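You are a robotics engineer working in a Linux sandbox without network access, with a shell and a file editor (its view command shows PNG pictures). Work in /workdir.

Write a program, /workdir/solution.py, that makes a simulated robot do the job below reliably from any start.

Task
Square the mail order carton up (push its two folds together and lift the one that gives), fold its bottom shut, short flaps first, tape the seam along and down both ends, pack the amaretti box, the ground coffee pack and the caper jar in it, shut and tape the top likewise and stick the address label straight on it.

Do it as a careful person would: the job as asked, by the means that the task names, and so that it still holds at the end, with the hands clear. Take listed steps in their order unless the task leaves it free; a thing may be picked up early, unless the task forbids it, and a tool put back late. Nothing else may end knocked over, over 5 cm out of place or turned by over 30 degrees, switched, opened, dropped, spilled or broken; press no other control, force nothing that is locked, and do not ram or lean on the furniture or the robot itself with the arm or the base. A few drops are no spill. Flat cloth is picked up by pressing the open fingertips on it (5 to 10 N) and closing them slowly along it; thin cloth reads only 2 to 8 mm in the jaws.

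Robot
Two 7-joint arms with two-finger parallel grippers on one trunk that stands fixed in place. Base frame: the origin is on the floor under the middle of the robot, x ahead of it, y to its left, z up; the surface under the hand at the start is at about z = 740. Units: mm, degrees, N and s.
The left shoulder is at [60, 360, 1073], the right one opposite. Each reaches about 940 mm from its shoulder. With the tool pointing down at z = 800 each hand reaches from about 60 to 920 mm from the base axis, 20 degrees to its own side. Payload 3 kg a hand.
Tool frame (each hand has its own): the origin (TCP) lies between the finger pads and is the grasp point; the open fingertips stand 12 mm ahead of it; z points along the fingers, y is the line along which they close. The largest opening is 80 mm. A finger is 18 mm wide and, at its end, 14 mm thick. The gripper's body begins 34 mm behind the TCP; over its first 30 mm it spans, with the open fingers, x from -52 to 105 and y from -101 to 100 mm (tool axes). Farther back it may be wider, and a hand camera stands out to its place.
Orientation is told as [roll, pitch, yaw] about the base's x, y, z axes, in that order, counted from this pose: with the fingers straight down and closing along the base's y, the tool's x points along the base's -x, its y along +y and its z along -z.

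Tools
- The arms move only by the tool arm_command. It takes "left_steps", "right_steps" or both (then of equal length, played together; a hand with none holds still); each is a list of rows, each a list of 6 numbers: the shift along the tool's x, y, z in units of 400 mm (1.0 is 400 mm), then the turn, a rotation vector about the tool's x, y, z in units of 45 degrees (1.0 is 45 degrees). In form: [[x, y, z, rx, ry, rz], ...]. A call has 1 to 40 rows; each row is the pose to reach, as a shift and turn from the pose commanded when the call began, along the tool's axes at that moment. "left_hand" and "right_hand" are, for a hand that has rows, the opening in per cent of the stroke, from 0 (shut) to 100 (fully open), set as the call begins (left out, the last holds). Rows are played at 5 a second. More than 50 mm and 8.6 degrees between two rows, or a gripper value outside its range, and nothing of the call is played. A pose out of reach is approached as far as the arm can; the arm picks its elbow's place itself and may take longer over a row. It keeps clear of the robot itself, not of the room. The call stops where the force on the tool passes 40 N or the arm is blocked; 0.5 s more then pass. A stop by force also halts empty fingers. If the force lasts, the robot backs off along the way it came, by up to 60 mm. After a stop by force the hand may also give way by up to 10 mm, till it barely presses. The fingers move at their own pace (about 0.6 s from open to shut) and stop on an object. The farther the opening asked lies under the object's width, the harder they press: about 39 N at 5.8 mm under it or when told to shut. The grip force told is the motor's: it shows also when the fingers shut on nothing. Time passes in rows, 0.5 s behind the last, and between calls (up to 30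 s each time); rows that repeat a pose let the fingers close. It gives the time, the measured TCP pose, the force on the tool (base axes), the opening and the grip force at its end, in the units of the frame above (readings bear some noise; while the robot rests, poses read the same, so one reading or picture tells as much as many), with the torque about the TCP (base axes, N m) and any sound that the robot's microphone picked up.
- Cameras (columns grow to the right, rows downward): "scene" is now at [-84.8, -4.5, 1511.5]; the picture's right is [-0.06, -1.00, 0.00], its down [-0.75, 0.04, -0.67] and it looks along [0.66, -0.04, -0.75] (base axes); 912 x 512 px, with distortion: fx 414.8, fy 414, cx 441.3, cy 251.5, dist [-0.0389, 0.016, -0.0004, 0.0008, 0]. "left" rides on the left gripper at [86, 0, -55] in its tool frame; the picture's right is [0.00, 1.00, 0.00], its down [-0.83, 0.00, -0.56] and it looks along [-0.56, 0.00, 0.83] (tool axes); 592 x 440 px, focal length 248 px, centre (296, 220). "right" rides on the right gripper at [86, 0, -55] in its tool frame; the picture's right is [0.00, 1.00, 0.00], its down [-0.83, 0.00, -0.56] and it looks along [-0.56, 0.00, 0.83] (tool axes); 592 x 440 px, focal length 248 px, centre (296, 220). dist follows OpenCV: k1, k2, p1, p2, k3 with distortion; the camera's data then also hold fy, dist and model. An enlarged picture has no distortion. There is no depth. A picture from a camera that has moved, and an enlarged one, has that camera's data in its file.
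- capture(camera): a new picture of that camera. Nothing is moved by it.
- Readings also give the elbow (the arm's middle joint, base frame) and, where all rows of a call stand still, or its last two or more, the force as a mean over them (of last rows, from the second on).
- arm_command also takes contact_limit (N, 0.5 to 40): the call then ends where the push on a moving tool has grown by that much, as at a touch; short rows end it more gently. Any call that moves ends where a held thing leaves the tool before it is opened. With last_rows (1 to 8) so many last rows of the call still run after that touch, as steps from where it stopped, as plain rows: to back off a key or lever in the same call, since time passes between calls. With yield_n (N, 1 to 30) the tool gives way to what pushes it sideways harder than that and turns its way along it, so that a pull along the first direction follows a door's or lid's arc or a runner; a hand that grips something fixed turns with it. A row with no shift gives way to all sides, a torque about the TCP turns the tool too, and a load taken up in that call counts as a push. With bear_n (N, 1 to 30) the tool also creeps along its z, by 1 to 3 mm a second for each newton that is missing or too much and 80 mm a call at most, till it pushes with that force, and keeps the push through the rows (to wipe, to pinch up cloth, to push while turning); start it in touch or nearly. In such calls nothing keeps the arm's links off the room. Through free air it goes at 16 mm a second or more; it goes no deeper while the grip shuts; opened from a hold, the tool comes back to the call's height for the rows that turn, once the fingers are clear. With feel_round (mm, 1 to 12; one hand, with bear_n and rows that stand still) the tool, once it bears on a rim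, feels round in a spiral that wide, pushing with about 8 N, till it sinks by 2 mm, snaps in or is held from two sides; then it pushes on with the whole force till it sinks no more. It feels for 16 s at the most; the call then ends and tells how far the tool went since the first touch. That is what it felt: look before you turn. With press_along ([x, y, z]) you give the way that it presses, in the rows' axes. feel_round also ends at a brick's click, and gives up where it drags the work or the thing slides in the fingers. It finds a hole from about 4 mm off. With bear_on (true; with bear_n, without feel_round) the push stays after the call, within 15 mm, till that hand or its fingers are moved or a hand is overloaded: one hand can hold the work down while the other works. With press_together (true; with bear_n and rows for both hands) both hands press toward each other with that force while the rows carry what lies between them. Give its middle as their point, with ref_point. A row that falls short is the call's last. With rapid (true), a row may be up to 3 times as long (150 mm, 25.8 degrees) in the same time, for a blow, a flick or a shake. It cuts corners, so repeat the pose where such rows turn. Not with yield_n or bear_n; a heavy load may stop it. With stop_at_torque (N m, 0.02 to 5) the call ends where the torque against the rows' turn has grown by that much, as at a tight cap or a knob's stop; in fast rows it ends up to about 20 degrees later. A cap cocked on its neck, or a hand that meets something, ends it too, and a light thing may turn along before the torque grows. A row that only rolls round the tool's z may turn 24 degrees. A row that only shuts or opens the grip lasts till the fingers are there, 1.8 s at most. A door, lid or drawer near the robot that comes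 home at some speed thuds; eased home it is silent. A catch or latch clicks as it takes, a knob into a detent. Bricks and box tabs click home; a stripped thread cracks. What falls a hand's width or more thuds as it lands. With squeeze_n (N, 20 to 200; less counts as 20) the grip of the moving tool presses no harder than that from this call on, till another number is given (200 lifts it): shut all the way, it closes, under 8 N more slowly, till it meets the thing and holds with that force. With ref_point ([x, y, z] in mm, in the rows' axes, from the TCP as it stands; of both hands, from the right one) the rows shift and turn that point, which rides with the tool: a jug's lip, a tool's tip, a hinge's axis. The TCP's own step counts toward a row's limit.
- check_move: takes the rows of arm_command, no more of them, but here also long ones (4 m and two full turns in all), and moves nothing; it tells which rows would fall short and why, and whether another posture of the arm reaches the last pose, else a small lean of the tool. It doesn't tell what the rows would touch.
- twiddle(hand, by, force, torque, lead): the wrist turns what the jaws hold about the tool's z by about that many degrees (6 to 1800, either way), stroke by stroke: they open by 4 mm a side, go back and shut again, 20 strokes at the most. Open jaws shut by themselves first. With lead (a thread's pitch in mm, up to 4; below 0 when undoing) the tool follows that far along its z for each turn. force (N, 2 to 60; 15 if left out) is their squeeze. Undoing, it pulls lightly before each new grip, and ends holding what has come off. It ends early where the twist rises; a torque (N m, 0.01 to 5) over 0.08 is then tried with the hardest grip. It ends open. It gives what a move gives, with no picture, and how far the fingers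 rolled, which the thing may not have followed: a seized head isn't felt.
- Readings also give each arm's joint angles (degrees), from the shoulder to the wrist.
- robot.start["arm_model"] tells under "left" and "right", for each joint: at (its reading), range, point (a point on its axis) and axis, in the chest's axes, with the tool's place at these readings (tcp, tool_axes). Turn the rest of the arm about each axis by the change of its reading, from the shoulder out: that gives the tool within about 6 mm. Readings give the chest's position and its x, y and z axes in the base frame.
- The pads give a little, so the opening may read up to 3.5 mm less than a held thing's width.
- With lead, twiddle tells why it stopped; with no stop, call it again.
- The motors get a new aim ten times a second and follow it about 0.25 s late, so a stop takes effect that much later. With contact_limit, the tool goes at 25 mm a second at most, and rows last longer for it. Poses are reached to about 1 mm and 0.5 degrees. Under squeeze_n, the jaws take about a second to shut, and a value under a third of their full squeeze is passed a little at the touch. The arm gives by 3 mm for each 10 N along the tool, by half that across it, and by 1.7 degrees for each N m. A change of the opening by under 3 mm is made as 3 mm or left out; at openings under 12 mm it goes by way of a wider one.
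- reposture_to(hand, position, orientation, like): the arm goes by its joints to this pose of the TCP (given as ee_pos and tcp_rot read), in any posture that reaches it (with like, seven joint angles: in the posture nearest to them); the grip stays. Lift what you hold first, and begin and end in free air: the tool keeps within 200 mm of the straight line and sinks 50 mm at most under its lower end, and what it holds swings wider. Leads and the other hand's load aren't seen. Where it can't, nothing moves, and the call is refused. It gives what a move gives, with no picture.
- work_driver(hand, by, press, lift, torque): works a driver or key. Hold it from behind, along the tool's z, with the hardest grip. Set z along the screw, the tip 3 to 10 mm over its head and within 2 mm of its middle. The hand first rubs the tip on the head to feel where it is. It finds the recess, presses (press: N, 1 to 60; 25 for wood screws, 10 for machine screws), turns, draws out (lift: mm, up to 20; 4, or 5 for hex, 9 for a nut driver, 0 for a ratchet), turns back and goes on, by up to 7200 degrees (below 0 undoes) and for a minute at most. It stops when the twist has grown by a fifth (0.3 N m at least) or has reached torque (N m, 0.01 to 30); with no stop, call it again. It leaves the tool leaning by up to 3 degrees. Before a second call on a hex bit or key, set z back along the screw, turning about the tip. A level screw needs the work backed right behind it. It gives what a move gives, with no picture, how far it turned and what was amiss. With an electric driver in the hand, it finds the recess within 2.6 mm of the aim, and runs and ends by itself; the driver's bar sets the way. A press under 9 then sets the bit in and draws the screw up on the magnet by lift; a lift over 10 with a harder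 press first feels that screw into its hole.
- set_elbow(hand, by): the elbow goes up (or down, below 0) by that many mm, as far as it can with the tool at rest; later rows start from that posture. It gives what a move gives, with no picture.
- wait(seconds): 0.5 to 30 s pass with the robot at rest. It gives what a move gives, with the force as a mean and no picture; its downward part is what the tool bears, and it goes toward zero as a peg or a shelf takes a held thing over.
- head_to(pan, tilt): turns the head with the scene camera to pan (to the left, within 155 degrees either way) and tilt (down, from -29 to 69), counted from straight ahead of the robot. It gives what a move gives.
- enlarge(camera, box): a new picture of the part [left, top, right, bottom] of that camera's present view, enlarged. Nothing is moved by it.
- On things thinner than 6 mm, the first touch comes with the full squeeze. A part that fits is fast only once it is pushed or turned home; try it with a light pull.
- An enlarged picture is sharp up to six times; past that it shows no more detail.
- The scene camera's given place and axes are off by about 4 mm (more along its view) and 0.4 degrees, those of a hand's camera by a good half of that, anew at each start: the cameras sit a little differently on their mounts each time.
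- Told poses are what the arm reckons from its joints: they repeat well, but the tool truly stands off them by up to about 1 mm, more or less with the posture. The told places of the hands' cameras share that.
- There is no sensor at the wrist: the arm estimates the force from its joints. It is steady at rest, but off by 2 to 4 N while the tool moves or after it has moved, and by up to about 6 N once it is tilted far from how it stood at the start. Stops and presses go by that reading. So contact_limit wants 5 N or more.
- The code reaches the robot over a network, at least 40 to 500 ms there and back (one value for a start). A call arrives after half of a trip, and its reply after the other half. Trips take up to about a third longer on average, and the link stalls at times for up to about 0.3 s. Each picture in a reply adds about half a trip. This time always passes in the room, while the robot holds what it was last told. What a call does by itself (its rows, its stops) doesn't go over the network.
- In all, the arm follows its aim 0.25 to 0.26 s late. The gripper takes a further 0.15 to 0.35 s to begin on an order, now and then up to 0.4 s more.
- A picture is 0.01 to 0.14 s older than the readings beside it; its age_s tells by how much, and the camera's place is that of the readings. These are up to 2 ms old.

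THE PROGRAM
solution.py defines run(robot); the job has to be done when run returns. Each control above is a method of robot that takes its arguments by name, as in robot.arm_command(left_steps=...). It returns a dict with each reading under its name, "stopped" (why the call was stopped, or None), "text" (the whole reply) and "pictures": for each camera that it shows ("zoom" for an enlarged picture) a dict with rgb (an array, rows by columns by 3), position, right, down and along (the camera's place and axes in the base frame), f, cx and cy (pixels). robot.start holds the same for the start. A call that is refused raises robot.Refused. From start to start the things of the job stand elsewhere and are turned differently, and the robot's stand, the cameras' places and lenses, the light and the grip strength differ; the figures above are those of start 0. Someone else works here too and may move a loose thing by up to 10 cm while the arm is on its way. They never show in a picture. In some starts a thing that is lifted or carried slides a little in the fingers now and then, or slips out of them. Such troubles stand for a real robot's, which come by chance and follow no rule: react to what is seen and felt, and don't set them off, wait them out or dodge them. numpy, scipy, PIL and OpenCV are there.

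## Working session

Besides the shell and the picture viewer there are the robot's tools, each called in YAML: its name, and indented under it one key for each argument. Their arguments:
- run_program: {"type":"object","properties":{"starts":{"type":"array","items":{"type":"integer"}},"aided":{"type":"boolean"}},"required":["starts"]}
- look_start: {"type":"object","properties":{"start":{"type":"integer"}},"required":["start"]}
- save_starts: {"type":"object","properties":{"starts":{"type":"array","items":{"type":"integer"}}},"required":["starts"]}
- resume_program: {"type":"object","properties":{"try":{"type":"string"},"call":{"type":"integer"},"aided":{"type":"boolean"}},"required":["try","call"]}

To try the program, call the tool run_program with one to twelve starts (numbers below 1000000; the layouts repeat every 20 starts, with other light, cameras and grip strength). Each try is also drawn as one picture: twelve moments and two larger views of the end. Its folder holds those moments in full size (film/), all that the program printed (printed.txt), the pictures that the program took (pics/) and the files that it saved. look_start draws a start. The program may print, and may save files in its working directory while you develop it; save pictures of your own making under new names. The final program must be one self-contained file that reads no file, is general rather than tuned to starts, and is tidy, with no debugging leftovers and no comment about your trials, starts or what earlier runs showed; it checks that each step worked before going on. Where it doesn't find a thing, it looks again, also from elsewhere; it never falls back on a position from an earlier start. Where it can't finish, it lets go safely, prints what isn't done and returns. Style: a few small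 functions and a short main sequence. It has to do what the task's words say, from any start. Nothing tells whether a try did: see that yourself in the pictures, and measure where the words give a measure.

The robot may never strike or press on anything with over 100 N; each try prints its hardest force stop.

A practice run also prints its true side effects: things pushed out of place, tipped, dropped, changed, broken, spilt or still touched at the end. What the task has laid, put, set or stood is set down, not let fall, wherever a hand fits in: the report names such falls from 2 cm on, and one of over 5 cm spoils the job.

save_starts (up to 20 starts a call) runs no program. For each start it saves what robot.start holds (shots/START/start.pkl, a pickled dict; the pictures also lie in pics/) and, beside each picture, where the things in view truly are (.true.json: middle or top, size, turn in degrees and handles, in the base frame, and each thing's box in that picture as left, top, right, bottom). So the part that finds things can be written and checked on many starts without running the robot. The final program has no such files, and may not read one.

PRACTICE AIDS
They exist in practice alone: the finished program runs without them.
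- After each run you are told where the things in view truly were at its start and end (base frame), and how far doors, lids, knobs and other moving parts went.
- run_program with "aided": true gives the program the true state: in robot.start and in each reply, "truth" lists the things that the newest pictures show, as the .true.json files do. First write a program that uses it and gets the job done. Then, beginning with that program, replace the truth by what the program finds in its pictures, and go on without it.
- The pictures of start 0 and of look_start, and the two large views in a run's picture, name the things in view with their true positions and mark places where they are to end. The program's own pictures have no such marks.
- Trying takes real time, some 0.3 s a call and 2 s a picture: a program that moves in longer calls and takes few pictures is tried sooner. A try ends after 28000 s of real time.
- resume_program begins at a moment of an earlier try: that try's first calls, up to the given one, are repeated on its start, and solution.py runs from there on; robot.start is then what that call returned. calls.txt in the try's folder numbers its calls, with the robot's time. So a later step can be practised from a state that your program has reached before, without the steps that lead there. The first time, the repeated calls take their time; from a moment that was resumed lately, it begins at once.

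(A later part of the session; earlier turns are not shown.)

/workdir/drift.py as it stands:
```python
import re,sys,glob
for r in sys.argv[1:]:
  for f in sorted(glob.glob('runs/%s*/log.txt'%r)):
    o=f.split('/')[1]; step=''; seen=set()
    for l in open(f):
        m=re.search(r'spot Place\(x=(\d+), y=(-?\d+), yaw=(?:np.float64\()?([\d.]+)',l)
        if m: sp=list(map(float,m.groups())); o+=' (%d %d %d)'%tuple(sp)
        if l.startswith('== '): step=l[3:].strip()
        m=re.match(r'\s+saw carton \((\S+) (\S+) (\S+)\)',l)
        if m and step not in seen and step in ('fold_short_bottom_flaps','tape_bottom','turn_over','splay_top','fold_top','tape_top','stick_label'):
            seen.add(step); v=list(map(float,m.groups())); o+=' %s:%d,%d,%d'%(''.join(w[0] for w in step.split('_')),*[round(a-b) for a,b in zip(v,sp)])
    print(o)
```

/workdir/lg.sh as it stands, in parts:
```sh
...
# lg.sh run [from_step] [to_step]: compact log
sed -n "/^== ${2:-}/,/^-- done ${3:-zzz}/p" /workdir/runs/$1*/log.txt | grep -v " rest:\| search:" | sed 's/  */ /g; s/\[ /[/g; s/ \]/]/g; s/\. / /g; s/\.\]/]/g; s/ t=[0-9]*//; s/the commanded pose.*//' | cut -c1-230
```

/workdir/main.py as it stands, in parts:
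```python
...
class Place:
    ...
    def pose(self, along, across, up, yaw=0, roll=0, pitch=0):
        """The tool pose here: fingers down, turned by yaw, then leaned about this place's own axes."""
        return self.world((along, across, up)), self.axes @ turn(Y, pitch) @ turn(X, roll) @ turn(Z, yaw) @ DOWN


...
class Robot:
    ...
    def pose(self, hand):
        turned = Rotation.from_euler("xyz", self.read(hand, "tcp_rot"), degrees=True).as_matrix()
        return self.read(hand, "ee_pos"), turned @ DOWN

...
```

run_program:
  starts: [7,11,15,16,18,19,0,1]
  aided: true

```text
start 7: the program ran to its end; ended at 1240 s after 525 calls; force stops 0; side effects: amaretti box was let fall 3 cm into its place; ground coffee pack was let fall 3 cm into its place; picture: runs/072_start7/film.png
truly, at the start (base frame, mm): mail order carton middle [644.0, -203.0, 742.0], turned -105.0 degrees; amaretti box middle [533.0, 12.0, 765.0], turned -36.0 degrees; mail order carton inside top [596.0, -191.0, 818.0], turned -105.0 degrees; ground coffee pack middle [675.0, 82.0, 762.0], turned -115.0 degrees; caper jar middle [771.0, 145.0, 770.0], turned -119.0 degrees; address label middle [791.0, -21.0, 815.0], turned -81.0 degrees; mail order carton back bottom flap middle [515.0, -324.0, 751.0], turned to 0.0 degrees (shut 90.0, open 0.0); mail order carton back wall middle [606.0, -348.0, 751.0], turned to 178.0 degrees (shut 90.0, open 0.0); mail order carton front bottom flap middle [553.0, -179.0, 742.0], turned to 0.0 degrees (shut 90.0, open 0.0); mail order carton left bottom flap middle [566.0, -146.0, 748.0], turned to 0.0 degrees (shut 90.0, open 0.0); mail order carton left wall middle [653.0, -169.0, 748.0], turned to 2.0 degrees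 (shut 90.0, open 0.0); mail order carton back top flap middle [696.0, -372.0, 751.0], turned to 0.0 degrees (shut 90.0, open 0.0); label feeder middle [816.0, -17.0, 777.0], turned -81.0 degrees; mail order carton front top flap middle [734.0, -227.0, 742.0], turned to 0.0 degrees (shut 90.0, open 0.0); mail order carton left top flap middle [740.0, -192.0, 748.0], turned to 0.0 degrees (shut 90.0, open 0.0)
truly, at the end (base frame, mm): mail order carton middle [589.0, -210.0, 797.0], turned 23.0 degrees; amaretti box middle [564.0, -289.0, 772.0], turned -158.0 degrees; ground coffee pack middle [671.0, -243.0, 770.0], turned 22.0 degrees; caper jar middle [644.0, -323.0, 773.0], turned -140.0 degrees; address label middle [638.0, -314.0, 855.0], turned -66.0 degrees; mail order carton left top flap middle [555.0, -307.0, 849.0], turned to 89.7 degrees (shut 90.0, open 0.0); mail order carton left wall middle [520.0, -324.0, 797.0], turned to 87.4 degrees (shut 90.0, open 0.0); mail order carton back top flap middle [641.0, -313.0, 853.0], turned to 90.0 degrees (shut 90.0, open 0.0); mail order carton back wall middle [656.0, -348.0, 797.0], turned to 92.6 degrees (shut 90.0, open 0.0); mail order carton front top flap middle [605.0, -245.0, 853.0], turned to 90.0 degrees (shut 90.0, open 0.0); mail order carton left bottom flap middle [555.0, -307.0, 745.0], turned to 89.7 degrees (shut 90.0, open 0.0)
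truly, parts that move: mail order carton back bottom flap turns from 90 (shut) to 0 (open) degrees: 0 at the start, -10.4 to 90.3 on the way, 90 at the end; mail order carton back wall turns from 90 (shut) to 0 (open) degrees: 178 at the start, 83.2 to 178 on the way, 92.6 at the end; mail order carton front bottom flap turns from 90 (shut) to 0 (open) degrees: 0 at the start, -2 to 90.3 on the way, 90 at the end; mail order carton left bottom flap turns from 90 (shut) to 0 (open) degrees: 0 at the start, 0 to 167.1 on the way, 89.7 at the end; mail order carton left wall turns from 90 (shut) to 0 (open) degrees: 2 at the start, 2 to 96.8 on the way, 87.4 at the end; mail order carton back top flap turns from 90 (shut) to 0 (open) degrees: 0 at the start, -105.3 to 90.3 on the way, 90 at the end; mail order carton front top flap turns from 90 (shut) to 0 (open) degrees: 0 at the start, -104.1 to 90.3 on the way, 90 at the end; mail order carton left top flap turns from 90 (shut) to 0 (open) degrees: 0 at the start, -1.4 to 117.7 on the way, 89.7 at the end
pack_good: the amaretti box has been moved
pack_good: the amaretti box has been moved
pack_good: the amaretti box has been moved
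pack_goods: the amaretti box has been moved
stick_label: a pose is out of reach
reached stick_label call 525
clock 1240.1 real 1120 s

start 11: the program ran to its end; ended at 740 s after 328 calls; force stops 0; side effects: none; picture: runs/072_start11/film.png
truly, at the start (base frame, mm): mail order carton middle [765.0, -346.0, 742.0], turned -116.0 degrees; amaretti box middle [632.0, 7.0, 765.0], turned 84.0 degrees; mail order carton inside top [721.0, -324.0, 818.0], turned -116.0 degrees; ground coffee pack middle [734.0, -74.0, 762.0], turned -1.0 degrees; caper jar middle [759.0, 24.0, 770.0], turned 147.0 degrees; address label middle [896.0, -59.0, 815.0], turned -88.0 degrees; mail order carton back bottom flap middle [615.0, -440.0, 751.0], turned to 0.0 degrees (shut 90.0, open 0.0); mail order carton right bottom flap middle [604.0, -473.0, 744.0], turned to -0.0 degrees (shut 90.0, open 0.0); mail order carton front bottom flap middle [681.0, -305.0, 742.0], turned to 0.0 degrees (shut 90.0, open 0.0); label feeder middle [922.0, -58.0, 777.0], turned -88.0 degrees; mail order carton left bottom flap middle [700.0, -275.0, 748.0], turned to 0.0 degrees (shut 90.0, open 0.0); mail order carton back wall middle [700.0, -481.0, 751.0], turned to 178.0 degrees (shut 90.0, open 0.0)
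truly, at the end (base frame, mm): mail order carton middle [657.0, -11.0, 797.0], turned 13.0 degrees; amaretti box middle [700.0, 161.0, 765.0], turned 90.0 degrees; mail order carton inside top [675.0, -86.0, 748.0], turned 13.0 degrees; ground coffee pack middle [578.0, 221.0, 762.0], turned -1.0 degrees; caper jar middle [580.0, 129.0, 770.0], turned 103.0 degrees; address label middle [896.0, -59.0, 815.0], turned -88.0 degrees
truly, parts that move: mail order carton back bottom flap turns from 90 (shut) to 0 (open) degrees: 0 at the start, -10.5 to 89.5 on the way, 89.5 at the end; mail order carton right bottom flap turns from 90 (shut) to 0 (open) degrees: -0 at the start, -0.1 to 169.8 on the way, 89.7 at the end; mail order carton front bottom flap turns from 90 (shut) to 0 (open) degrees: 0 at the start, -2.2 to 89.5 on the way, 89.5 at the end; mail order carton left bottom flap turns from 90 (shut) to 0 (open) degrees: 0 at the start, 0 to 172 on the way, 89.7 at the end; mail order carton back wall turns from 90 (shut) to 0 (open) degrees: 178 at the start, 84.1 to 178 on the way, 92.6 at the end; mail order carton left wall turns from 90 (shut) to 0 (open) degrees: 2 at the start, 2 to 95.9 on the way, 87.4 at the end; mail order carton back top flap turns from 90 (shut) to 0 (open) degrees: 0 at the start, 0 to 7 on the way, 1.3 at the end; mail order carton front top flap turns from 90 (shut) to 0 (open) degrees: 0 at the start, 0 to 5.4 on the way, 1.4 at the end
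turn_over: the carton slipped from between the hands
turn_over: the carton slipped from between the hands
turn_over: a pose is out of reach
FAILED in turn_over call 327 Trouble(OutOfReach('a pose is out of reach'))
clock 739.9 real 628 s

start 15: the program ran to its end; ended at 1216 s after 532 calls; force stops 0; side effects: amaretti box was let fall 3 cm into its place; ground coffee pack was let fall 3 cm into its place; picture: runs/072_start15/film.png
truly, at the start (base frame, mm): mail order carton middle [650.0, -230.0, 742.0], turned -101.0 degrees; amaretti box middle [532.0, 176.0, 765.0], turned -118.0 degrees; mail order carton inside top [601.0, -221.0, 818.0], turned -101.0 degrees; ground coffee pack middle [687.0, 156.0, 762.0], turned -42.0 degrees; caper jar middle [663.0, -14.0, 770.0], turned -112.0 degrees; address label middle [787.0, 11.0, 815.0], turned -83.0 degrees; mail order carton back bottom flap middle [530.0, -360.0, 751.0], turned to 0.0 degrees (shut 90.0, open 0.0); mail order carton front bottom flap middle [558.0, -213.0, 742.0], turned to 0.0 degrees (shut 90.0, open 0.0); mail order carton right bottom flap middle [527.0, -395.0, 744.0], turned to -0.0 degrees (shut 90.0, open 0.0); mail order carton left bottom flap middle [568.0, -179.0, 748.0], turned to 0.0 degrees (shut 90.0, open 0.0); mail order carton back wall middle [622.0, -378.0, 751.0], turned to 178.0 degrees (shut 90.0, open 0.0); mail order carton left wall middle [657.0, -196.0, 748.0], turned to 2.0 degrees (shut 90.0, open 0.0); mail order carton back top flap middle [714.0, -395.0, 751.0], turned to 0.0 degrees (shut 90.0, open 0.0); mail order carton front top flap middle [742.0, -248.0, 742.0], turned to 0.0 degrees (shut 90.0, open 0.0); mail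 order carton left top flap middle [745.0, -213.0, 748.0], turned to 0.0 degrees (shut 90.0, open 0.0); label feeder middle [813.0, 14.0, 777.0], turned -83.0 degrees
truly, at the end (base frame, mm): mail order carton middle [589.0, -179.0, 797.0], turned 24.0 degrees; amaretti box middle [568.0, -256.0, 772.0], turned -157.0 degrees; ground coffee pack middle [672.0, -208.0, 770.0], turned 23.0 degrees; caper jar middle [644.0, -286.0, 773.0], turned -77.0 degrees; address label middle [634.0, -281.0, 855.0], turned -66.0 degrees; mail order carton left top flap middle [555.0, -276.0, 849.0], turned to 89.8 degrees (shut 90.0, open 0.0); mail order carton left wall middle [521.0, -293.0, 797.0], turned to 87.4 degrees (shut 90.0, open 0.0); mail order carton back top flap middle [641.0, -282.0, 853.0], turned to 90.1 degrees (shut 90.0, open 0.0); mail order carton back wall middle [657.0, -317.0, 797.0], turned to 92.6 degrees (shut 90.0, open 0.0); red tape gun middle [682.0, -714.0, 769.0], turned 8.0 degrees
truly, parts that move: mail order carton back bottom flap turns from 90 (shut) to 0 (open) degrees: 0 at the start, -12.2 to 90.1 on the way, 90 at the end; mail order carton front bottom flap turns from 90 (shut) to 0 (open) degrees: 0 at the start, -2 to 90.3 on the way, 90 at the end; mail order carton right bottom flap turns from 90 (shut) to 0 (open) degrees: -0 at the start, -0.1 to 172 on the way, 89.7 at the end; mail order carton left bottom flap turns from 90 (shut) to 0 (open) degrees: 0 at the start, -0.4 to 169.3 on the way, 89.7 at the end; mail order carton back wall turns from 90 (shut) to 0 (open) degrees: 178 at the start, 45 to 178 on the way, 92.6 at the end; mail order carton left wall turns from 90 (shut) to 0 (open) degrees: 2 at the start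, 2 to 135 on the way, 87.4 at the end; mail order carton back top flap turns from 90 (shut) to 0 (open) degrees: 0 at the start, -104.4 to 90.3 on the way, 90.1 at the end; mail order carton front top flap turns from 90 (shut) to 0 (open) degrees: 0 at the start, -105.2 to 90.3 on the way, 90.1 at the end
tape_bottom: the arm was stopped: stopped in row 6 (right hand): the held thing left the tool; the commanded pose is now the measured one
tape_bottom: the arm was stopped: stopped in row 6 (right hand): the held thing left the tool; the commanded pose is now the measured one
reached stick_label call 532
clock 1215.7 real 1147 s

start 16: the program ran to its end; ended at 604 s after 258 calls; force stops 1, the hardest at 52 N; side effects: none; picture: runs/072_start16/film.png
truly, at the start (base frame, mm): mail order carton middle [541.0, -184.0, 742.0], turned -94.0 degrees; amaretti box middle [386.0, 125.0, 765.0], turned -93.0 degrees; mail order carton inside top [491.0, -181.0, 818.0], turned -94.0 degrees; ground coffee pack middle [515.0, 138.0, 762.0], turned 112.0 degrees; caper jar middle [569.0, 9.0, 770.0], turned 91.0 degrees; address label middle [640.0, 144.0, 815.0], turned -110.0 degrees; label feeder middle [665.0, 135.0, 777.0], turned -110.0 degrees; mail order carton back wall middle [531.0, -334.0, 751.0], turned to 178.0 degrees (shut 90.0, open 0.0); mail order carton back bottom flap middle [437.0, -328.0, 751.0], turned to 0.0 degrees (shut 90.0, open 0.0); mail order carton back top flap middle [624.0, -340.0, 751.0], turned to 0.0 degrees (shut 90.0, open 0.0); mail order carton front bottom flap middle [447.0, -178.0, 742.0], turned to 0.0 degrees (shut 90.0, open 0.0); mail order carton left wall middle [543.0, -149.0, 748.0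], turned to 2.0 degrees (shut 90.0, open 0.0); mail order carton left bottom flap middle [453.0, -143.0, 748.0], turned to 0.0 degrees (shut 90.0, open 0.0); mail order carton front top flap middle [634.0, -191.0, 742.0], turned to 0.0 degrees (shut 90.0, open 0.0); mail order carton left top flap middle [633.0, -155.0, 748.0], turned to 0.0 degrees (shut 90.0, open 0.0); red tape gun middle [565.0, -654.0, 769.0], turned 14.0 degrees
truly, at the end (base frame, mm): mail order carton middle [672.0, 16.0, 797.0], turned 7.0 degrees; amaretti box middle [386.0, 125.0, 765.0], turned -93.0 degrees; mail order carton inside top [682.0, -60.0, 748.0], turned 7.0 degrees; ground coffee pack middle [515.0, 138.0, 762.0], turned 112.0 degrees; caper jar middle [583.0, 310.0, 770.0], turned 142.0 degrees; address label middle [640.0, 144.0, 815.0], turned -110.0 degrees; red tape gun middle [566.0, -653.0, 769.0], turned 13.0 degrees
truly, parts that move: mail order carton back wall turns from 90 (shut) to 0 (open) degrees: 178 at the start, 45 to 178 on the way, 92.5 at the end; mail order carton back bottom flap turns from 90 (shut) to 0 (open) degrees: 0 at the start, -12.1 to 90.1 on the way, 89.9 at the end; mail order carton back top flap turns from 90 (shut) to 0 (open) degrees: 0 at the start, -0.5 to 6.1 on the way, 1.1 at the end; mail order carton front bottom flap turns from 90 (shut) to 0 (open) degrees: 0 at the start, -2.1 to 90.1 on the way, 90 at the end; mail order carton left wall turns from 90 (shut) to 0 (open) degrees: 2 at the start, 2 to 135 on the way, 87.5 at the end; mail order carton left bottom flap turns from 90 (shut) to 0 (open) degrees: 0 at the start, -0.3 to 170.5 on the way, 89.7 at the end; mail order carton front top flap turns from 90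 (shut) to 0 (open) degrees: 0 at the start, 0 to 3.3 on the way, 1.1 at the end; mail order carton left top flap turns from 90 (shut) to 0 (open) degrees: 0 at the start, -1.4 to 0.2 on the way, 0.1 at the end
turn_over: a pose is out of reach
turn_over: the arm was stopped: stopped in row 18 (right hand): the force on the tool passed its limit at 52 N (the readings are from after the stop); the commanded pose is now the measured one
turn_over: a pose is out of reach
FAILED in turn_over call 257 Trouble(OutOfReach('a pose is out of reach'))
clock 604.0 real 541 s

start 18: the program ran to its end; ended at 710 s after 287 calls; force stops 0; side effects: none; picture: runs/072_start18/film.png
truly, at the start (base frame, mm): mail order carton middle [613.0, -210.0, 742.0], turned -92.0 degrees; amaretti box middle [526.0, 67.0, 765.0], turned 131.0 degrees; mail order carton inside top [563.0, -208.0, 818.0], turned -92.0 degrees; ground coffee pack middle [649.0, -14.0, 762.0], turned -108.0 degrees; caper jar middle [718.0, 186.0, 770.0], turned -45.0 degrees; address label middle [789.0, -13.0, 815.0], turned -65.0 degrees; mail order carton back bottom flap middle [514.0, -357.0, 751.0], turned to 0.0 degrees (shut 90.0, open 0.0); label feeder middle [813.0, -2.0, 777.0], turned -65.0 degrees; mail order carton back wall middle [608.0, -360.0, 751.0], turned to 178.0 degrees (shut 90.0, open 0.0); mail order carton back top flap middle [702.0, -363.0, 751.0], turned to 0.0 degrees (shut 90.0, open 0.0); mail order carton front bottom flap middle [519.0, -207.0, 742.0], turned to 0.0 degrees (shut 90.0, open 0.0); mail order carton left bottom flap middle [524.0, -172.0, 748.0], turned to 0.0 degrees (shut 90.0, open 0.0); mail order carton left wall middle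 [614.0, -175.0, 748.0], turned to 2.0 degrees (shut 90.0, open 0.0); mail order carton front top flap middle [707.0, -213.0, 742.0], turned to 0.0 degrees (shut 90.0, open 0.0); mail order carton left top flap middle [704.0, -178.0, 748.0], turned to 0.0 degrees (shut 90.0, open 0.0); red tape gun middle [696.0, -632.0, 769.0], turned 0.0 degrees
truly, at the end (base frame, mm): mail order carton middle [495.0, -108.0, 797.0], turned 43.0 degrees; amaretti box middle [580.0, 131.0, 765.0], turned 90.0 degrees; mail order carton inside top [548.0, -164.0, 748.0], turned 43.0 degrees; ground coffee pack middle [580.0, 281.0, 762.0], turned 0.0 degrees; caper jar middle [718.0, 186.0, 770.0], turned -45.0 degrees; address label middle [789.0, -13.0, 815.0], turned -65.0 degrees; mail order carton left top flap middle [468.0, -237.0, 888.0], turned to 0.0 degrees (shut 90.0, open 0.0); mail order carton back top flap middle [604.0, -213.0, 893.0], turned to 1.4 degrees (shut 90.0, open 0.0); red tape gun middle [697.0, -631.0, 769.0], turned 0.0 degrees; mail order carton left wall middle [469.0, -238.0, 798.0], turned to 87.4 degrees (shut 90.0, open 0.0)
truly, parts that move: mail order carton back bottom flap turns from 90 (shut) to 0 (open) degrees: 0 at the start, -12.1 to 89.7 on the way, 89.5 at the end; mail order carton back wall turns from 90 (shut) to 0 (open) degrees: 178 at the start, 45 to 178 on the way, 92.6 at the end; mail order carton back top flap turns from 90 (shut) to 0 (open) degrees: 0 at the start, -0.4 to 5.8 on the way, 1.4 at the end; mail order carton front bottom flap turns from 90 (shut) to 0 (open) degrees: 0 at the start, -2.2 to 89.7 on the way, 89.6 at the end; mail order carton left bottom flap turns from 90 (shut) to 0 (open) degrees: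 0 at the start, 0 to 171.5 on the way, 89.7 at the end; mail order carton left wall turns from 90 (shut) to 0 (open) degrees: 2 at the start, 2 to 135 on the way, 87.4 at the end; mail order carton front top flap turns from 90 (shut) to 0 (open) degrees: 0 at the start, 0 to 2 on the way, 1.4 at the end; mail order carton left top flap turns from 90 (shut) to 0 (open) degrees: 0 at the start, -1.5 to 0 on the way, 0 at the end
turn_over: a pose is out of reach
turn_over: a pose is out of reach
turn_over: a pose is out of reach
FAILED in turn_over call 286 Trouble(OutOfReach('a pose is out of reach'))
clock 709.4 real 609 s

start 19: the program ran to its end; ended at 606 s after 262 calls; force stops 0; side effects: none; picture: runs/072_start19/film.png
truly, at the start (base frame, mm): mail order carton middle [571.0, -211.0, 742.0], turned -103.0 degrees; amaretti box middle [503.0, 119.0, 765.0], turned -88.0 degrees; mail order carton inside top [523.0, -200.0, 818.0], turned -103.0 degrees; ground coffee pack middle [558.0, -7.0, 762.0], turned -70.0 degrees; caper jar middle [537.0, 237.0, 770.0], turned 99.0 degrees; address label middle [733.0, -4.0, 815.0], turned -110.0 degrees; mail order carton back bottom flap middle [447.0, -336.0, 751.0], turned to 0.0 degrees (shut 90.0, open 0.0); mail order carton back wall middle [538.0, -357.0, 751.0], turned to 178.0 degrees (shut 90.0, open 0.0); mail order carton front bottom flap middle [480.0, -190.0, 742.0], turned to 0.0 degrees (shut 90.0, open 0.0); mail order carton left bottom flap middle [491.0, -157.0, 748.0], turned to 0.0 degrees (shut 90.0, open 0.0); mail order carton left wall middle [579.0, -176.0, 748.0], turned to 2.0 degrees (shut 90.0, open 0.0); mail order carton back top flap middle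 [630.0, -378.0, 751.0], turned to 0.0 degrees (shut 90.0, open 0.0); mail order carton front top flap middle [663.0, -231.0, 742.0], turned to 0.0 degrees (shut 90.0, open 0.0); mail order carton left top flap middle [667.0, -196.0, 748.0], turned to 0.0 degrees (shut 90.0, open 0.0); label feeder middle [758.0, -13.0, 777.0], turned -110.0 degrees
truly, at the end (base frame, mm): mail order carton middle [469.0, -114.0, 854.0], turned -61.0 degrees; amaretti box middle [503.0, 119.0, 765.0], turned -88.0 degrees; mail order carton inside top [549.0, -157.0, 850.0], turned -61.0 degrees; ground coffee pack middle [669.0, 189.0, 762.0], turned 0.0 degrees; caper jar middle [537.0, 237.0, 770.0], turned 99.0 degrees; address label middle [733.0, -4.0, 815.0], turned -110.0 degrees; mail order carton right top flap middle [429.0, -228.0, 964.0], turned to 1.2 degrees (shut 90.0, open 0.0); mail order carton back top flap middle [460.0, -293.0, 853.0], turned to 1.4 degrees (shut 90.0, open 0.0); mail order carton right wall middle [508.0, -185.0, 965.0], turned to 87.6 degrees (shut 90.0, open 0.0); mail order carton back wall middle [543.0, -248.0, 853.0], turned to 92.4 degrees (shut 90.0, open 0.0); red tape gun middle [720.0, -608.0, 769.0], turned 26.0 degrees
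truly, parts that move: mail order carton back bottom flap turns from 90 (shut) to 0 (open) degrees: 0 at the start, -19 to 90.1 on the way, 90 at the end; mail order carton back wall turns from 90 (shut) to 0 (open) degrees: 178 at the start, 45 to 178 on the way, 92.4 at the end; mail order carton front bottom flap turns from 90 (shut) to 0 (open) degrees: 0 at the start, -2.1 to 90.2 on the way, 90.2 at the end; mail order carton left bottom flap turns from 90 (shut) to 0 (open) degrees: 0 at the start, 0 to 167.1 on the way, 89.8 at the end; mail order carton left wall turns from 90 (shut) to 0 (open) degrees: 2 at the start, 2 to 135 on the way, 87.6 at the end; mail order carton back top flap turns from 90 (shut) to 0 (open) degrees: 0 at the start, -1.1 to 2.2 on the way, 1.4 at the end; mail order carton front top flap turns from 90 (shut) to 0 (open) degrees: 0 at the start, -0.6 to 3.1 on the way, -0.5 at the end; mail order carton left top flap turns from 90 (shut) to 0 (open) degrees: 0 at the start, -1.8 to 1.2 on the way, 1.2 at the end
turn_over: a pose is out of reach
turn_over: a pose is out of reach
turn_over: a pose is out of reach
FAILED in turn_over call 261 Trouble(OutOfReach('a pose is out of reach'))
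clock 605.1 real 551 s

start 0: the program ran to its end; ended at 611 s after 278 calls; force stops 0; side effects: none; picture: runs/072_start0/film.png
truly, at the start (base frame, mm): amaretti box middle [455.0, 7.0, 765.0], turned 80.0 degrees; mail order carton inside top [608.0, -127.0, 818.0], turned -147.0 degrees; ground coffee pack middle [563.0, 95.0, 762.0], turned -106.0 degrees; caper jar middle [456.0, 168.0, 770.0], turned 99.0 degrees; address label middle [725.0, 44.0, 815.0], turned -100.0 degrees; label feeder middle [751.0, 40.0, 777.0], turned -100.0 degrees; mail order carton back top flap middle [561.0, -329.0, 751.0], turned to 0.0 degrees (shut 90.0, open 0.0); mail order carton back wall middle [510.0, -251.0, 751.0], turned to 178.0 degrees (shut 90.0, open 0.0); mail order carton left bottom flap middle [615.0, -74.0, 748.0], turned to 0.0 degrees (shut 90.0, open 0.0); mail order carton front top flap middle [687.0, -247.0, 742.0], turned to 0.0 degrees (shut 90.0, open 0.0); mail order carton right wall middle [480.0, -271.0, 744.0], turned to 2.0 degrees (shut 90.0, open 0.0); mail order carton left top flap middle [714.0, -224.0, 748.0], turned to 0.0 degrees (shut 90.0, open 0.0); mail order carton left wall middle [664.0, -149.0, 748.0], turned to 2.0 degrees (shut 90.0, open 0.0); mail order carton front bottom flap middle [583.0, -90.0, 742.0], turned to 0.0 degrees (shut 90.0, open 0.0); mail order carton back bottom flap middle [458.0, -173.0, 751.0], turned to 0.0 degrees (shut 90.0, open 0.0); red tape gun middle [632.0, -575.0, 769.0], turned 22.0 degrees
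truly, at the end (base frame, mm): mail order carton middle [507.0, -103.0, 797.0], turned 41.0 degrees; amaretti box middle [578.0, 249.0, 765.0], turned -180.0 degrees; ground coffee pack middle [566.0, 98.0, 762.0], turned -103.0 degrees; caper jar middle [456.0, 168.0, 770.0], turned 99.0 degrees; address label middle [725.0, 44.0, 815.0], turned -100.0 degrees; red tape gun middle [632.0, -575.0, 769.0], turned 21.0 degrees; mail order carton left top flap middle [476.0, -233.0, 887.0], turned to -0.1 degrees (shut 90.0, open 0.0); mail order carton back top flap middle [612.0, -214.0, 891.0], turned to 1.3 degrees (shut 90.0, open 0.0); mail order carton left wall middle [476.0, -233.0, 797.0], turned to 87.5 degrees (shut 90.0, open 0.0)
truly, parts that move: mail order carton back top flap turns from 90 (shut) to 0 (open) degrees: 0 at the start, -0.7 to 7.6 on the way, 1.3 at the end; mail order carton back wall turns from 90 (shut) to 0 (open) degrees: 178 at the start, 81.7 to 178 on the way, 92.5 at the end; mail order carton left bottom flap turns from 90 (shut) to 0 (open) degrees: 0 at the start, 0 to 169.2 on the way, 90 at the end; mail order carton front top flap turns from 90 (shut) to 0 (open) degrees: 0 at the start, 0 to 5.5 on the way, 1.1 at the end; mail order carton right wall turns from 90 (shut) to 0 (open) degrees: 2 at the start, 2 to 90.2 on the way, 87.5 at the end; mail order carton left top flap turns from 90 (shut) to 0 (open) degrees: 0 at the start, -1.7 to 0.1 on the way, -0.1 at the end; mail order carton left wall turns from 90 (shut) to 0 (open) degrees: 2 at the start, 2 to 98.3 on the way, 87.5 at the end; mail order carton front bottom flap turns from 90 (shut) to 0 (open) degrees: 0 at the start, -2.1 to 90.5 on the way, 90.2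 at the end
park_good: the fingers missed the amaretti box
turn_over: a pose is out of reach
turn_over: the carton slipped from between the hands
turn_over: a pose is out of reach
FAILED in turn_over call 277 Trouble(OutOfReach('a pose is out of reach'))
clock 610.7 real 560 s

start 1: the program ran to its end; ended at 825 s after 383 calls; force stops 0; side effects: none; picture: runs/072_start1/film.png
truly, at the start (base frame, mm): mail order carton middle [522.0, -364.0, 742.0], turned -67.0 degrees; amaretti box middle [505.0, 84.0, 765.0], turned -91.0 degrees; mail order carton inside top [476.0, -384.0, 818.0], turned -67.0 degrees; ground coffee pack middle [533.0, -123.0, 762.0], turned -57.0 degrees; caper jar middle [715.0, -117.0, 770.0], turned 78.0 degrees; address label middle [597.0, 54.0, 815.0], turned -104.0 degrees; label feeder middle [622.0, 48.0, 777.0], turned -104.0 degrees; mail order carton left bottom flap middle [425.0, -367.0, 748.0], turned to 0.0 degrees (shut 90.0, open 0.0); mail order carton front bottom flap middle [435.0, -401.0, 742.0], turned to 0.0 degrees (shut 90.0, open 0.0); mail order carton left wall middle [508.0, -332.0, 748.0], turned to 2.0 degrees (shut 90.0, open 0.0); mail order carton back bottom flap middle [494.0, -539.0, 751.0], turned to 0.0 degrees (shut 90.0, open 0.0); mail order carton back wall middle [580.0, -502.0, 751.0], turned to 178.0 degrees (shut 90.0, open 0.0); mail order carton left top flap middle [591.0, -297.0, 748.0], turned to 0.0 degrees (shut 90.0, open 0.0); mail order carton front top flap middle [608.0, -327.0, 742.0], turned to 0.0 degrees (shut 90.0, open 0.0); mail order carton back top flap middle [667.0, -465.0, 751.0], turned to 0.0 degrees (shut 90.0, open 0.0)
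truly, at the end (base frame, mm): mail order carton middle [461.0, -144.0, 871.0], turned -155.0 degrees; amaretti box middle [432.0, 71.0, 765.0], turned 1.0 degrees; mail order carton inside top [494.0, -213.0, 921.0], turned -155.0 degrees; ground coffee pack middle [642.0, 219.0, 762.0], turned 0.0 degrees; caper jar middle [403.0, 221.0, 770.0], turned 29.0 degrees; address label middle [597.0, 54.0, 815.0], turned -104.0 degrees; mail order carton back bottom flap middle [505.0, -251.0, 928.0], turned to 89.3 degrees (shut 90.0, open 0.0); mail order carton right bottom flap middle [425.0, -247.0, 922.0], turned to 91.5 degrees (shut 90.0, open 0.0); mail order carton back wall middle [521.0, -285.0, 871.0], turned to 92.5 degrees (shut 90.0, open 0.0); mail order carton right wall middle [390.0, -262.0, 871.0], turned to 87.5 degrees (shut 90.0, open 0.0); red tape gun middle [578.0, -734.0, 769.0], turned 20.0 degrees; water globe middle [540.0, 660.0, 788.0], turned -90.0 degrees; mail order carton front bottom flap middle [477.0, -178.0, 927.0], turned to 89.6 degrees (shut 90.0, open 0.0); mail order carton back top flap middle [521.0, -285.0, 778.0], turned to 1.1 degrees (shut 90.0, open 0.0); mail order carton left bottom flap middle [557.0, -182.0, 923.0], turned to 89.7 degrees (shut 90.0, open 0.0); mail order carton right top flap middle [390.0, -262.0, 782.0], turned to 0.9 degrees (shut 90.0, open 0.0)
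truly, parts that move: mail order carton left bottom flap turns from 90 (shut) to 0 (open) degrees: 0 at the start, 0 to 168.3 on the way, 89.7 at the end; mail order carton front bottom flap turns from 90 (shut) to 0 (open) degrees: 0 at the start, -2.1 to 89.6 on the way, 89.6 at the end; mail order carton left wall turns from 90 (shut) to 0 (open) degrees: 2 at the start, 2 to 135 on the way, 87.5 at the end; mail order carton back bottom flap turns from 90 (shut) to 0 (open) degrees: 0 at the start, -15 to 89.4 on the way, 89.3 at the end; mail order carton back wall turns from 90 (shut) to 0 (open) degrees: 178 at the start, 45 to 178 on the way, 92.5 at the end; mail order carton left top flap turns from 90 (shut) to 0 (open) degrees: 0 at the start, -1.8 to 0 on the way, -1.3 at the end; mail order carton front top flap turns from 90 (shut) to 0 (open) degrees: 0 at the start, -0.1 to 2.3 on the way, 1.7 at the end; mail order carton back top flap turns from 90 (shut) to 0 (open) degrees: 0 at the start, -0.9 to 2.3 on the way, 1.1 at the end
tape_bottom: the roller does not meet the carton
turn_over: a pose is out of reach
turn_over: a pose is out of reach
turn_over: a pose is out of reach
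FAILED in turn_over call 382 Trouble(OutOfReach('a pose is out of reach'))
clock 824.7 real 732 s
```

```bash
cd /workdir; python3 drift.py 072; cat > tr.sh <<'EOF'
#!/bin/bash
# tr.sh RUN_startS n [max]: the n lines before each trouble
grep -B${2:-2} -m${3:-9} "TROUBLE" /workdir/runs/$1/log.txt | sed 's/  */ /g; s/\[ /[/g; s/ \]/]/g; s/\. / /g; s/\.\]/]/g; s/ t=[0-9]*//; s/the commanded pose.*//; s/<run_path>\.//; s/ T\[[^]]*\]//g' | cut -c1-210
EOF
chmod +x tr.sh; for s in 16 18 19 0 1 11; do echo "#### $s"; sed -n '/^== turn_over/,/TROUBLE/p' runs/072_start$s/log.txt | tail -3 | sed 's/  */ /g; s/\[ /[/g; s/ \]/]/g; s/\. / /g; s/\.\]/]/g; s/ t=[0-9]*//; s/ T\[[^]]*\]//g' | cut -c1-330; done; grep -n "def quarter_turn" main.py
```

```text
072_start0 (550 -170 24) fsbf:-3,2,1 tb:-2,3,2 to:-1,5,3
072_start1 (495 -225 19) fsbf:-1,6,1 tb:-2,9,3 to:-3,12,6
072_start11 (610 -120 15) fsbf:0,0,4 tb:1,0,-1 to:2,0,1
072_start15 (575 -150 20) fsbf:-2,2,0 tb:-4,5,1 to:-4,6,2 st:-5,11,0 ft:0,14,0 tt:0,18,3 sl:0,20,3
072_start16 (550 -170 24) fsbf:2,2,0 tb:2,4,2 to:3,4,2
072_start18 (570 -155 21) fsbf:3,6,0 tb:3,8,3 to:4,10,4
072_start19 (535 -180 24) fsbf:4,2,0 tb:2,2,1 to:3,2,2
072_start7 (565 -165 18) fsbf:-2,2,0 tb:-3,2,1 to:-3,4,2 st:-3,5,1 ft:3,8,2 tt:6,12,5 sl:6,12,6
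#### 16
[218] quarter_turn:1205 l p[574.4 -50.3 867.8] r[27 -76 -90] F[-5.4 15.9 2.6] o40.0 g0 e1288 | r p[655.7 -223.1 871.1] r[12 78 -52] F[1.7 -15.8 0.9] o40.5 g1 e1182 
[219] quarter_turn:1205 l p[576.3 -45.1 866.3] r[77 -8 -150] F[-4.5 24.3 2] o40.2 g1 e1191 | r p[652.6 -217.7 866.6] r[7 78 -56] F[4.3 -21.9 0.3] o40.8 g1 e1178 
!! TROUBLE <run_path>.OutOfReach: a pose is out of reach
#### 18
[252] quarter_turn:1205 l p[594.7 -29.4 867.2] r[28 -76 -93] F[-2.3 14.9 0.9] o39.2 g0 e1295 | r p[673.6 -200 870.2] r[12 78 -52] F[4.2 -13.8 -2.4] o40.2 g0 e1172 
[253] quarter_turn:1205 l p[600.2 -32.4 867.4] r[76 -6 -152] F[-0.2 19.4 0] o42.2 g6 e1173 | r p[673.7 -201.3 868.5] r[3 78 -60] F[0.4 -16.5 2.1] o41.2 g2 e1170 
!! TROUBLE <run_path>.OutOfReach: a pose is out of reach
#### 19
[228] quarter_turn:1204 l p[483.9 -101.6 930.9] r[-89 0 38] F[-6.1 7.9 -7.2] o40.5 g1 e1281 | r p[565.4 -267.5 935.5] r[90 0 14] F[2.5 -9.6 3.8] o40.3 g1 e1269 
[229] quarter_turn:1205 l p[502.1 -93.5 956.4] r[-86 17 39] F[-6.7 7.4 -4.9] o40.3 g1 e1216 | r p[588 -256.9 961.4] r[86 20 14] F[1.8 -9.9 1.6] o40.1 g0 e1282 
!! TROUBLE <run_path>.OutOfReach: a pose is out of reach
#### 0
[238] quarter_turn:1205 l p[570.5 -46.6 867.6] r[26 -76 -87] F[-0.7 21.7 -1.2] o40.8 g3 e1288 | r p[649.2 -218.8 869.6] r[12 77 -50] F[-0.4 -18.2 -0.1] o41.0 g3 e1190 
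[239] quarter_turn:1205 l p[568 -51.3 866.8] r[76 -9 -151] F[-3.2 27.1 -3.2] o40.8 g3 e1196 | r p[650.7 -222 867] r[5 77 -57] F[4.4 -24.7 3] o40.6 g3 e1186 
!! TROUBLE <run_path>.OutOfReach: a pose is out of reach
#### 1
[349] turn_over:1214 l p[352.3 -80.2 1038.9] r[0 -40 -65] F[0.1 0.7 2.7] o80.0 g0 e1398 | r p[507.3 -402.1 1038.2] r[0 -40 115] F[0.1 -0.5 0.6] o52.2 g0 e1387 
[350] quarter_turn:1202 l p[371 -113.5 956.7] r[-2 -75 -64] F[1 1.2 4] o40.0 g0 e1364 | r p[488.2 -361.5 938.3] r[1 -82 114] F[0.6 -1.7 -1.7] o40.0 g0 e1304 
!! TROUBLE <run_path>.OutOfReach: a pose is out of reach
#### 11
[284] quarter_turn:1204 l p[520.9 -49.7 920.1] r[-2 -82 -73] F[-0.9 7 -2.1] o40.2 g0 e1333 | r p[571.9 -226.9 921.3] r[0 -82 105] F[3.2 -8.3 1.7] o39.8 g0 e1294 
[285] quarter_turn:1205 l p[659.8 -11.7 933.6] r[-90 0 8] F[0 4.3 1.5] o40.2 g1 e1267 | r p[709.6 -189 932.9] r[90 0 23] F[3.9 -5.5 3.4] o40.2 g1 e1157 
!! TROUBLE <run_path>.Trouble: the carton slipped from between the hands
1195:def quarter_turn(robot, box, grasp, heights, axes):
```

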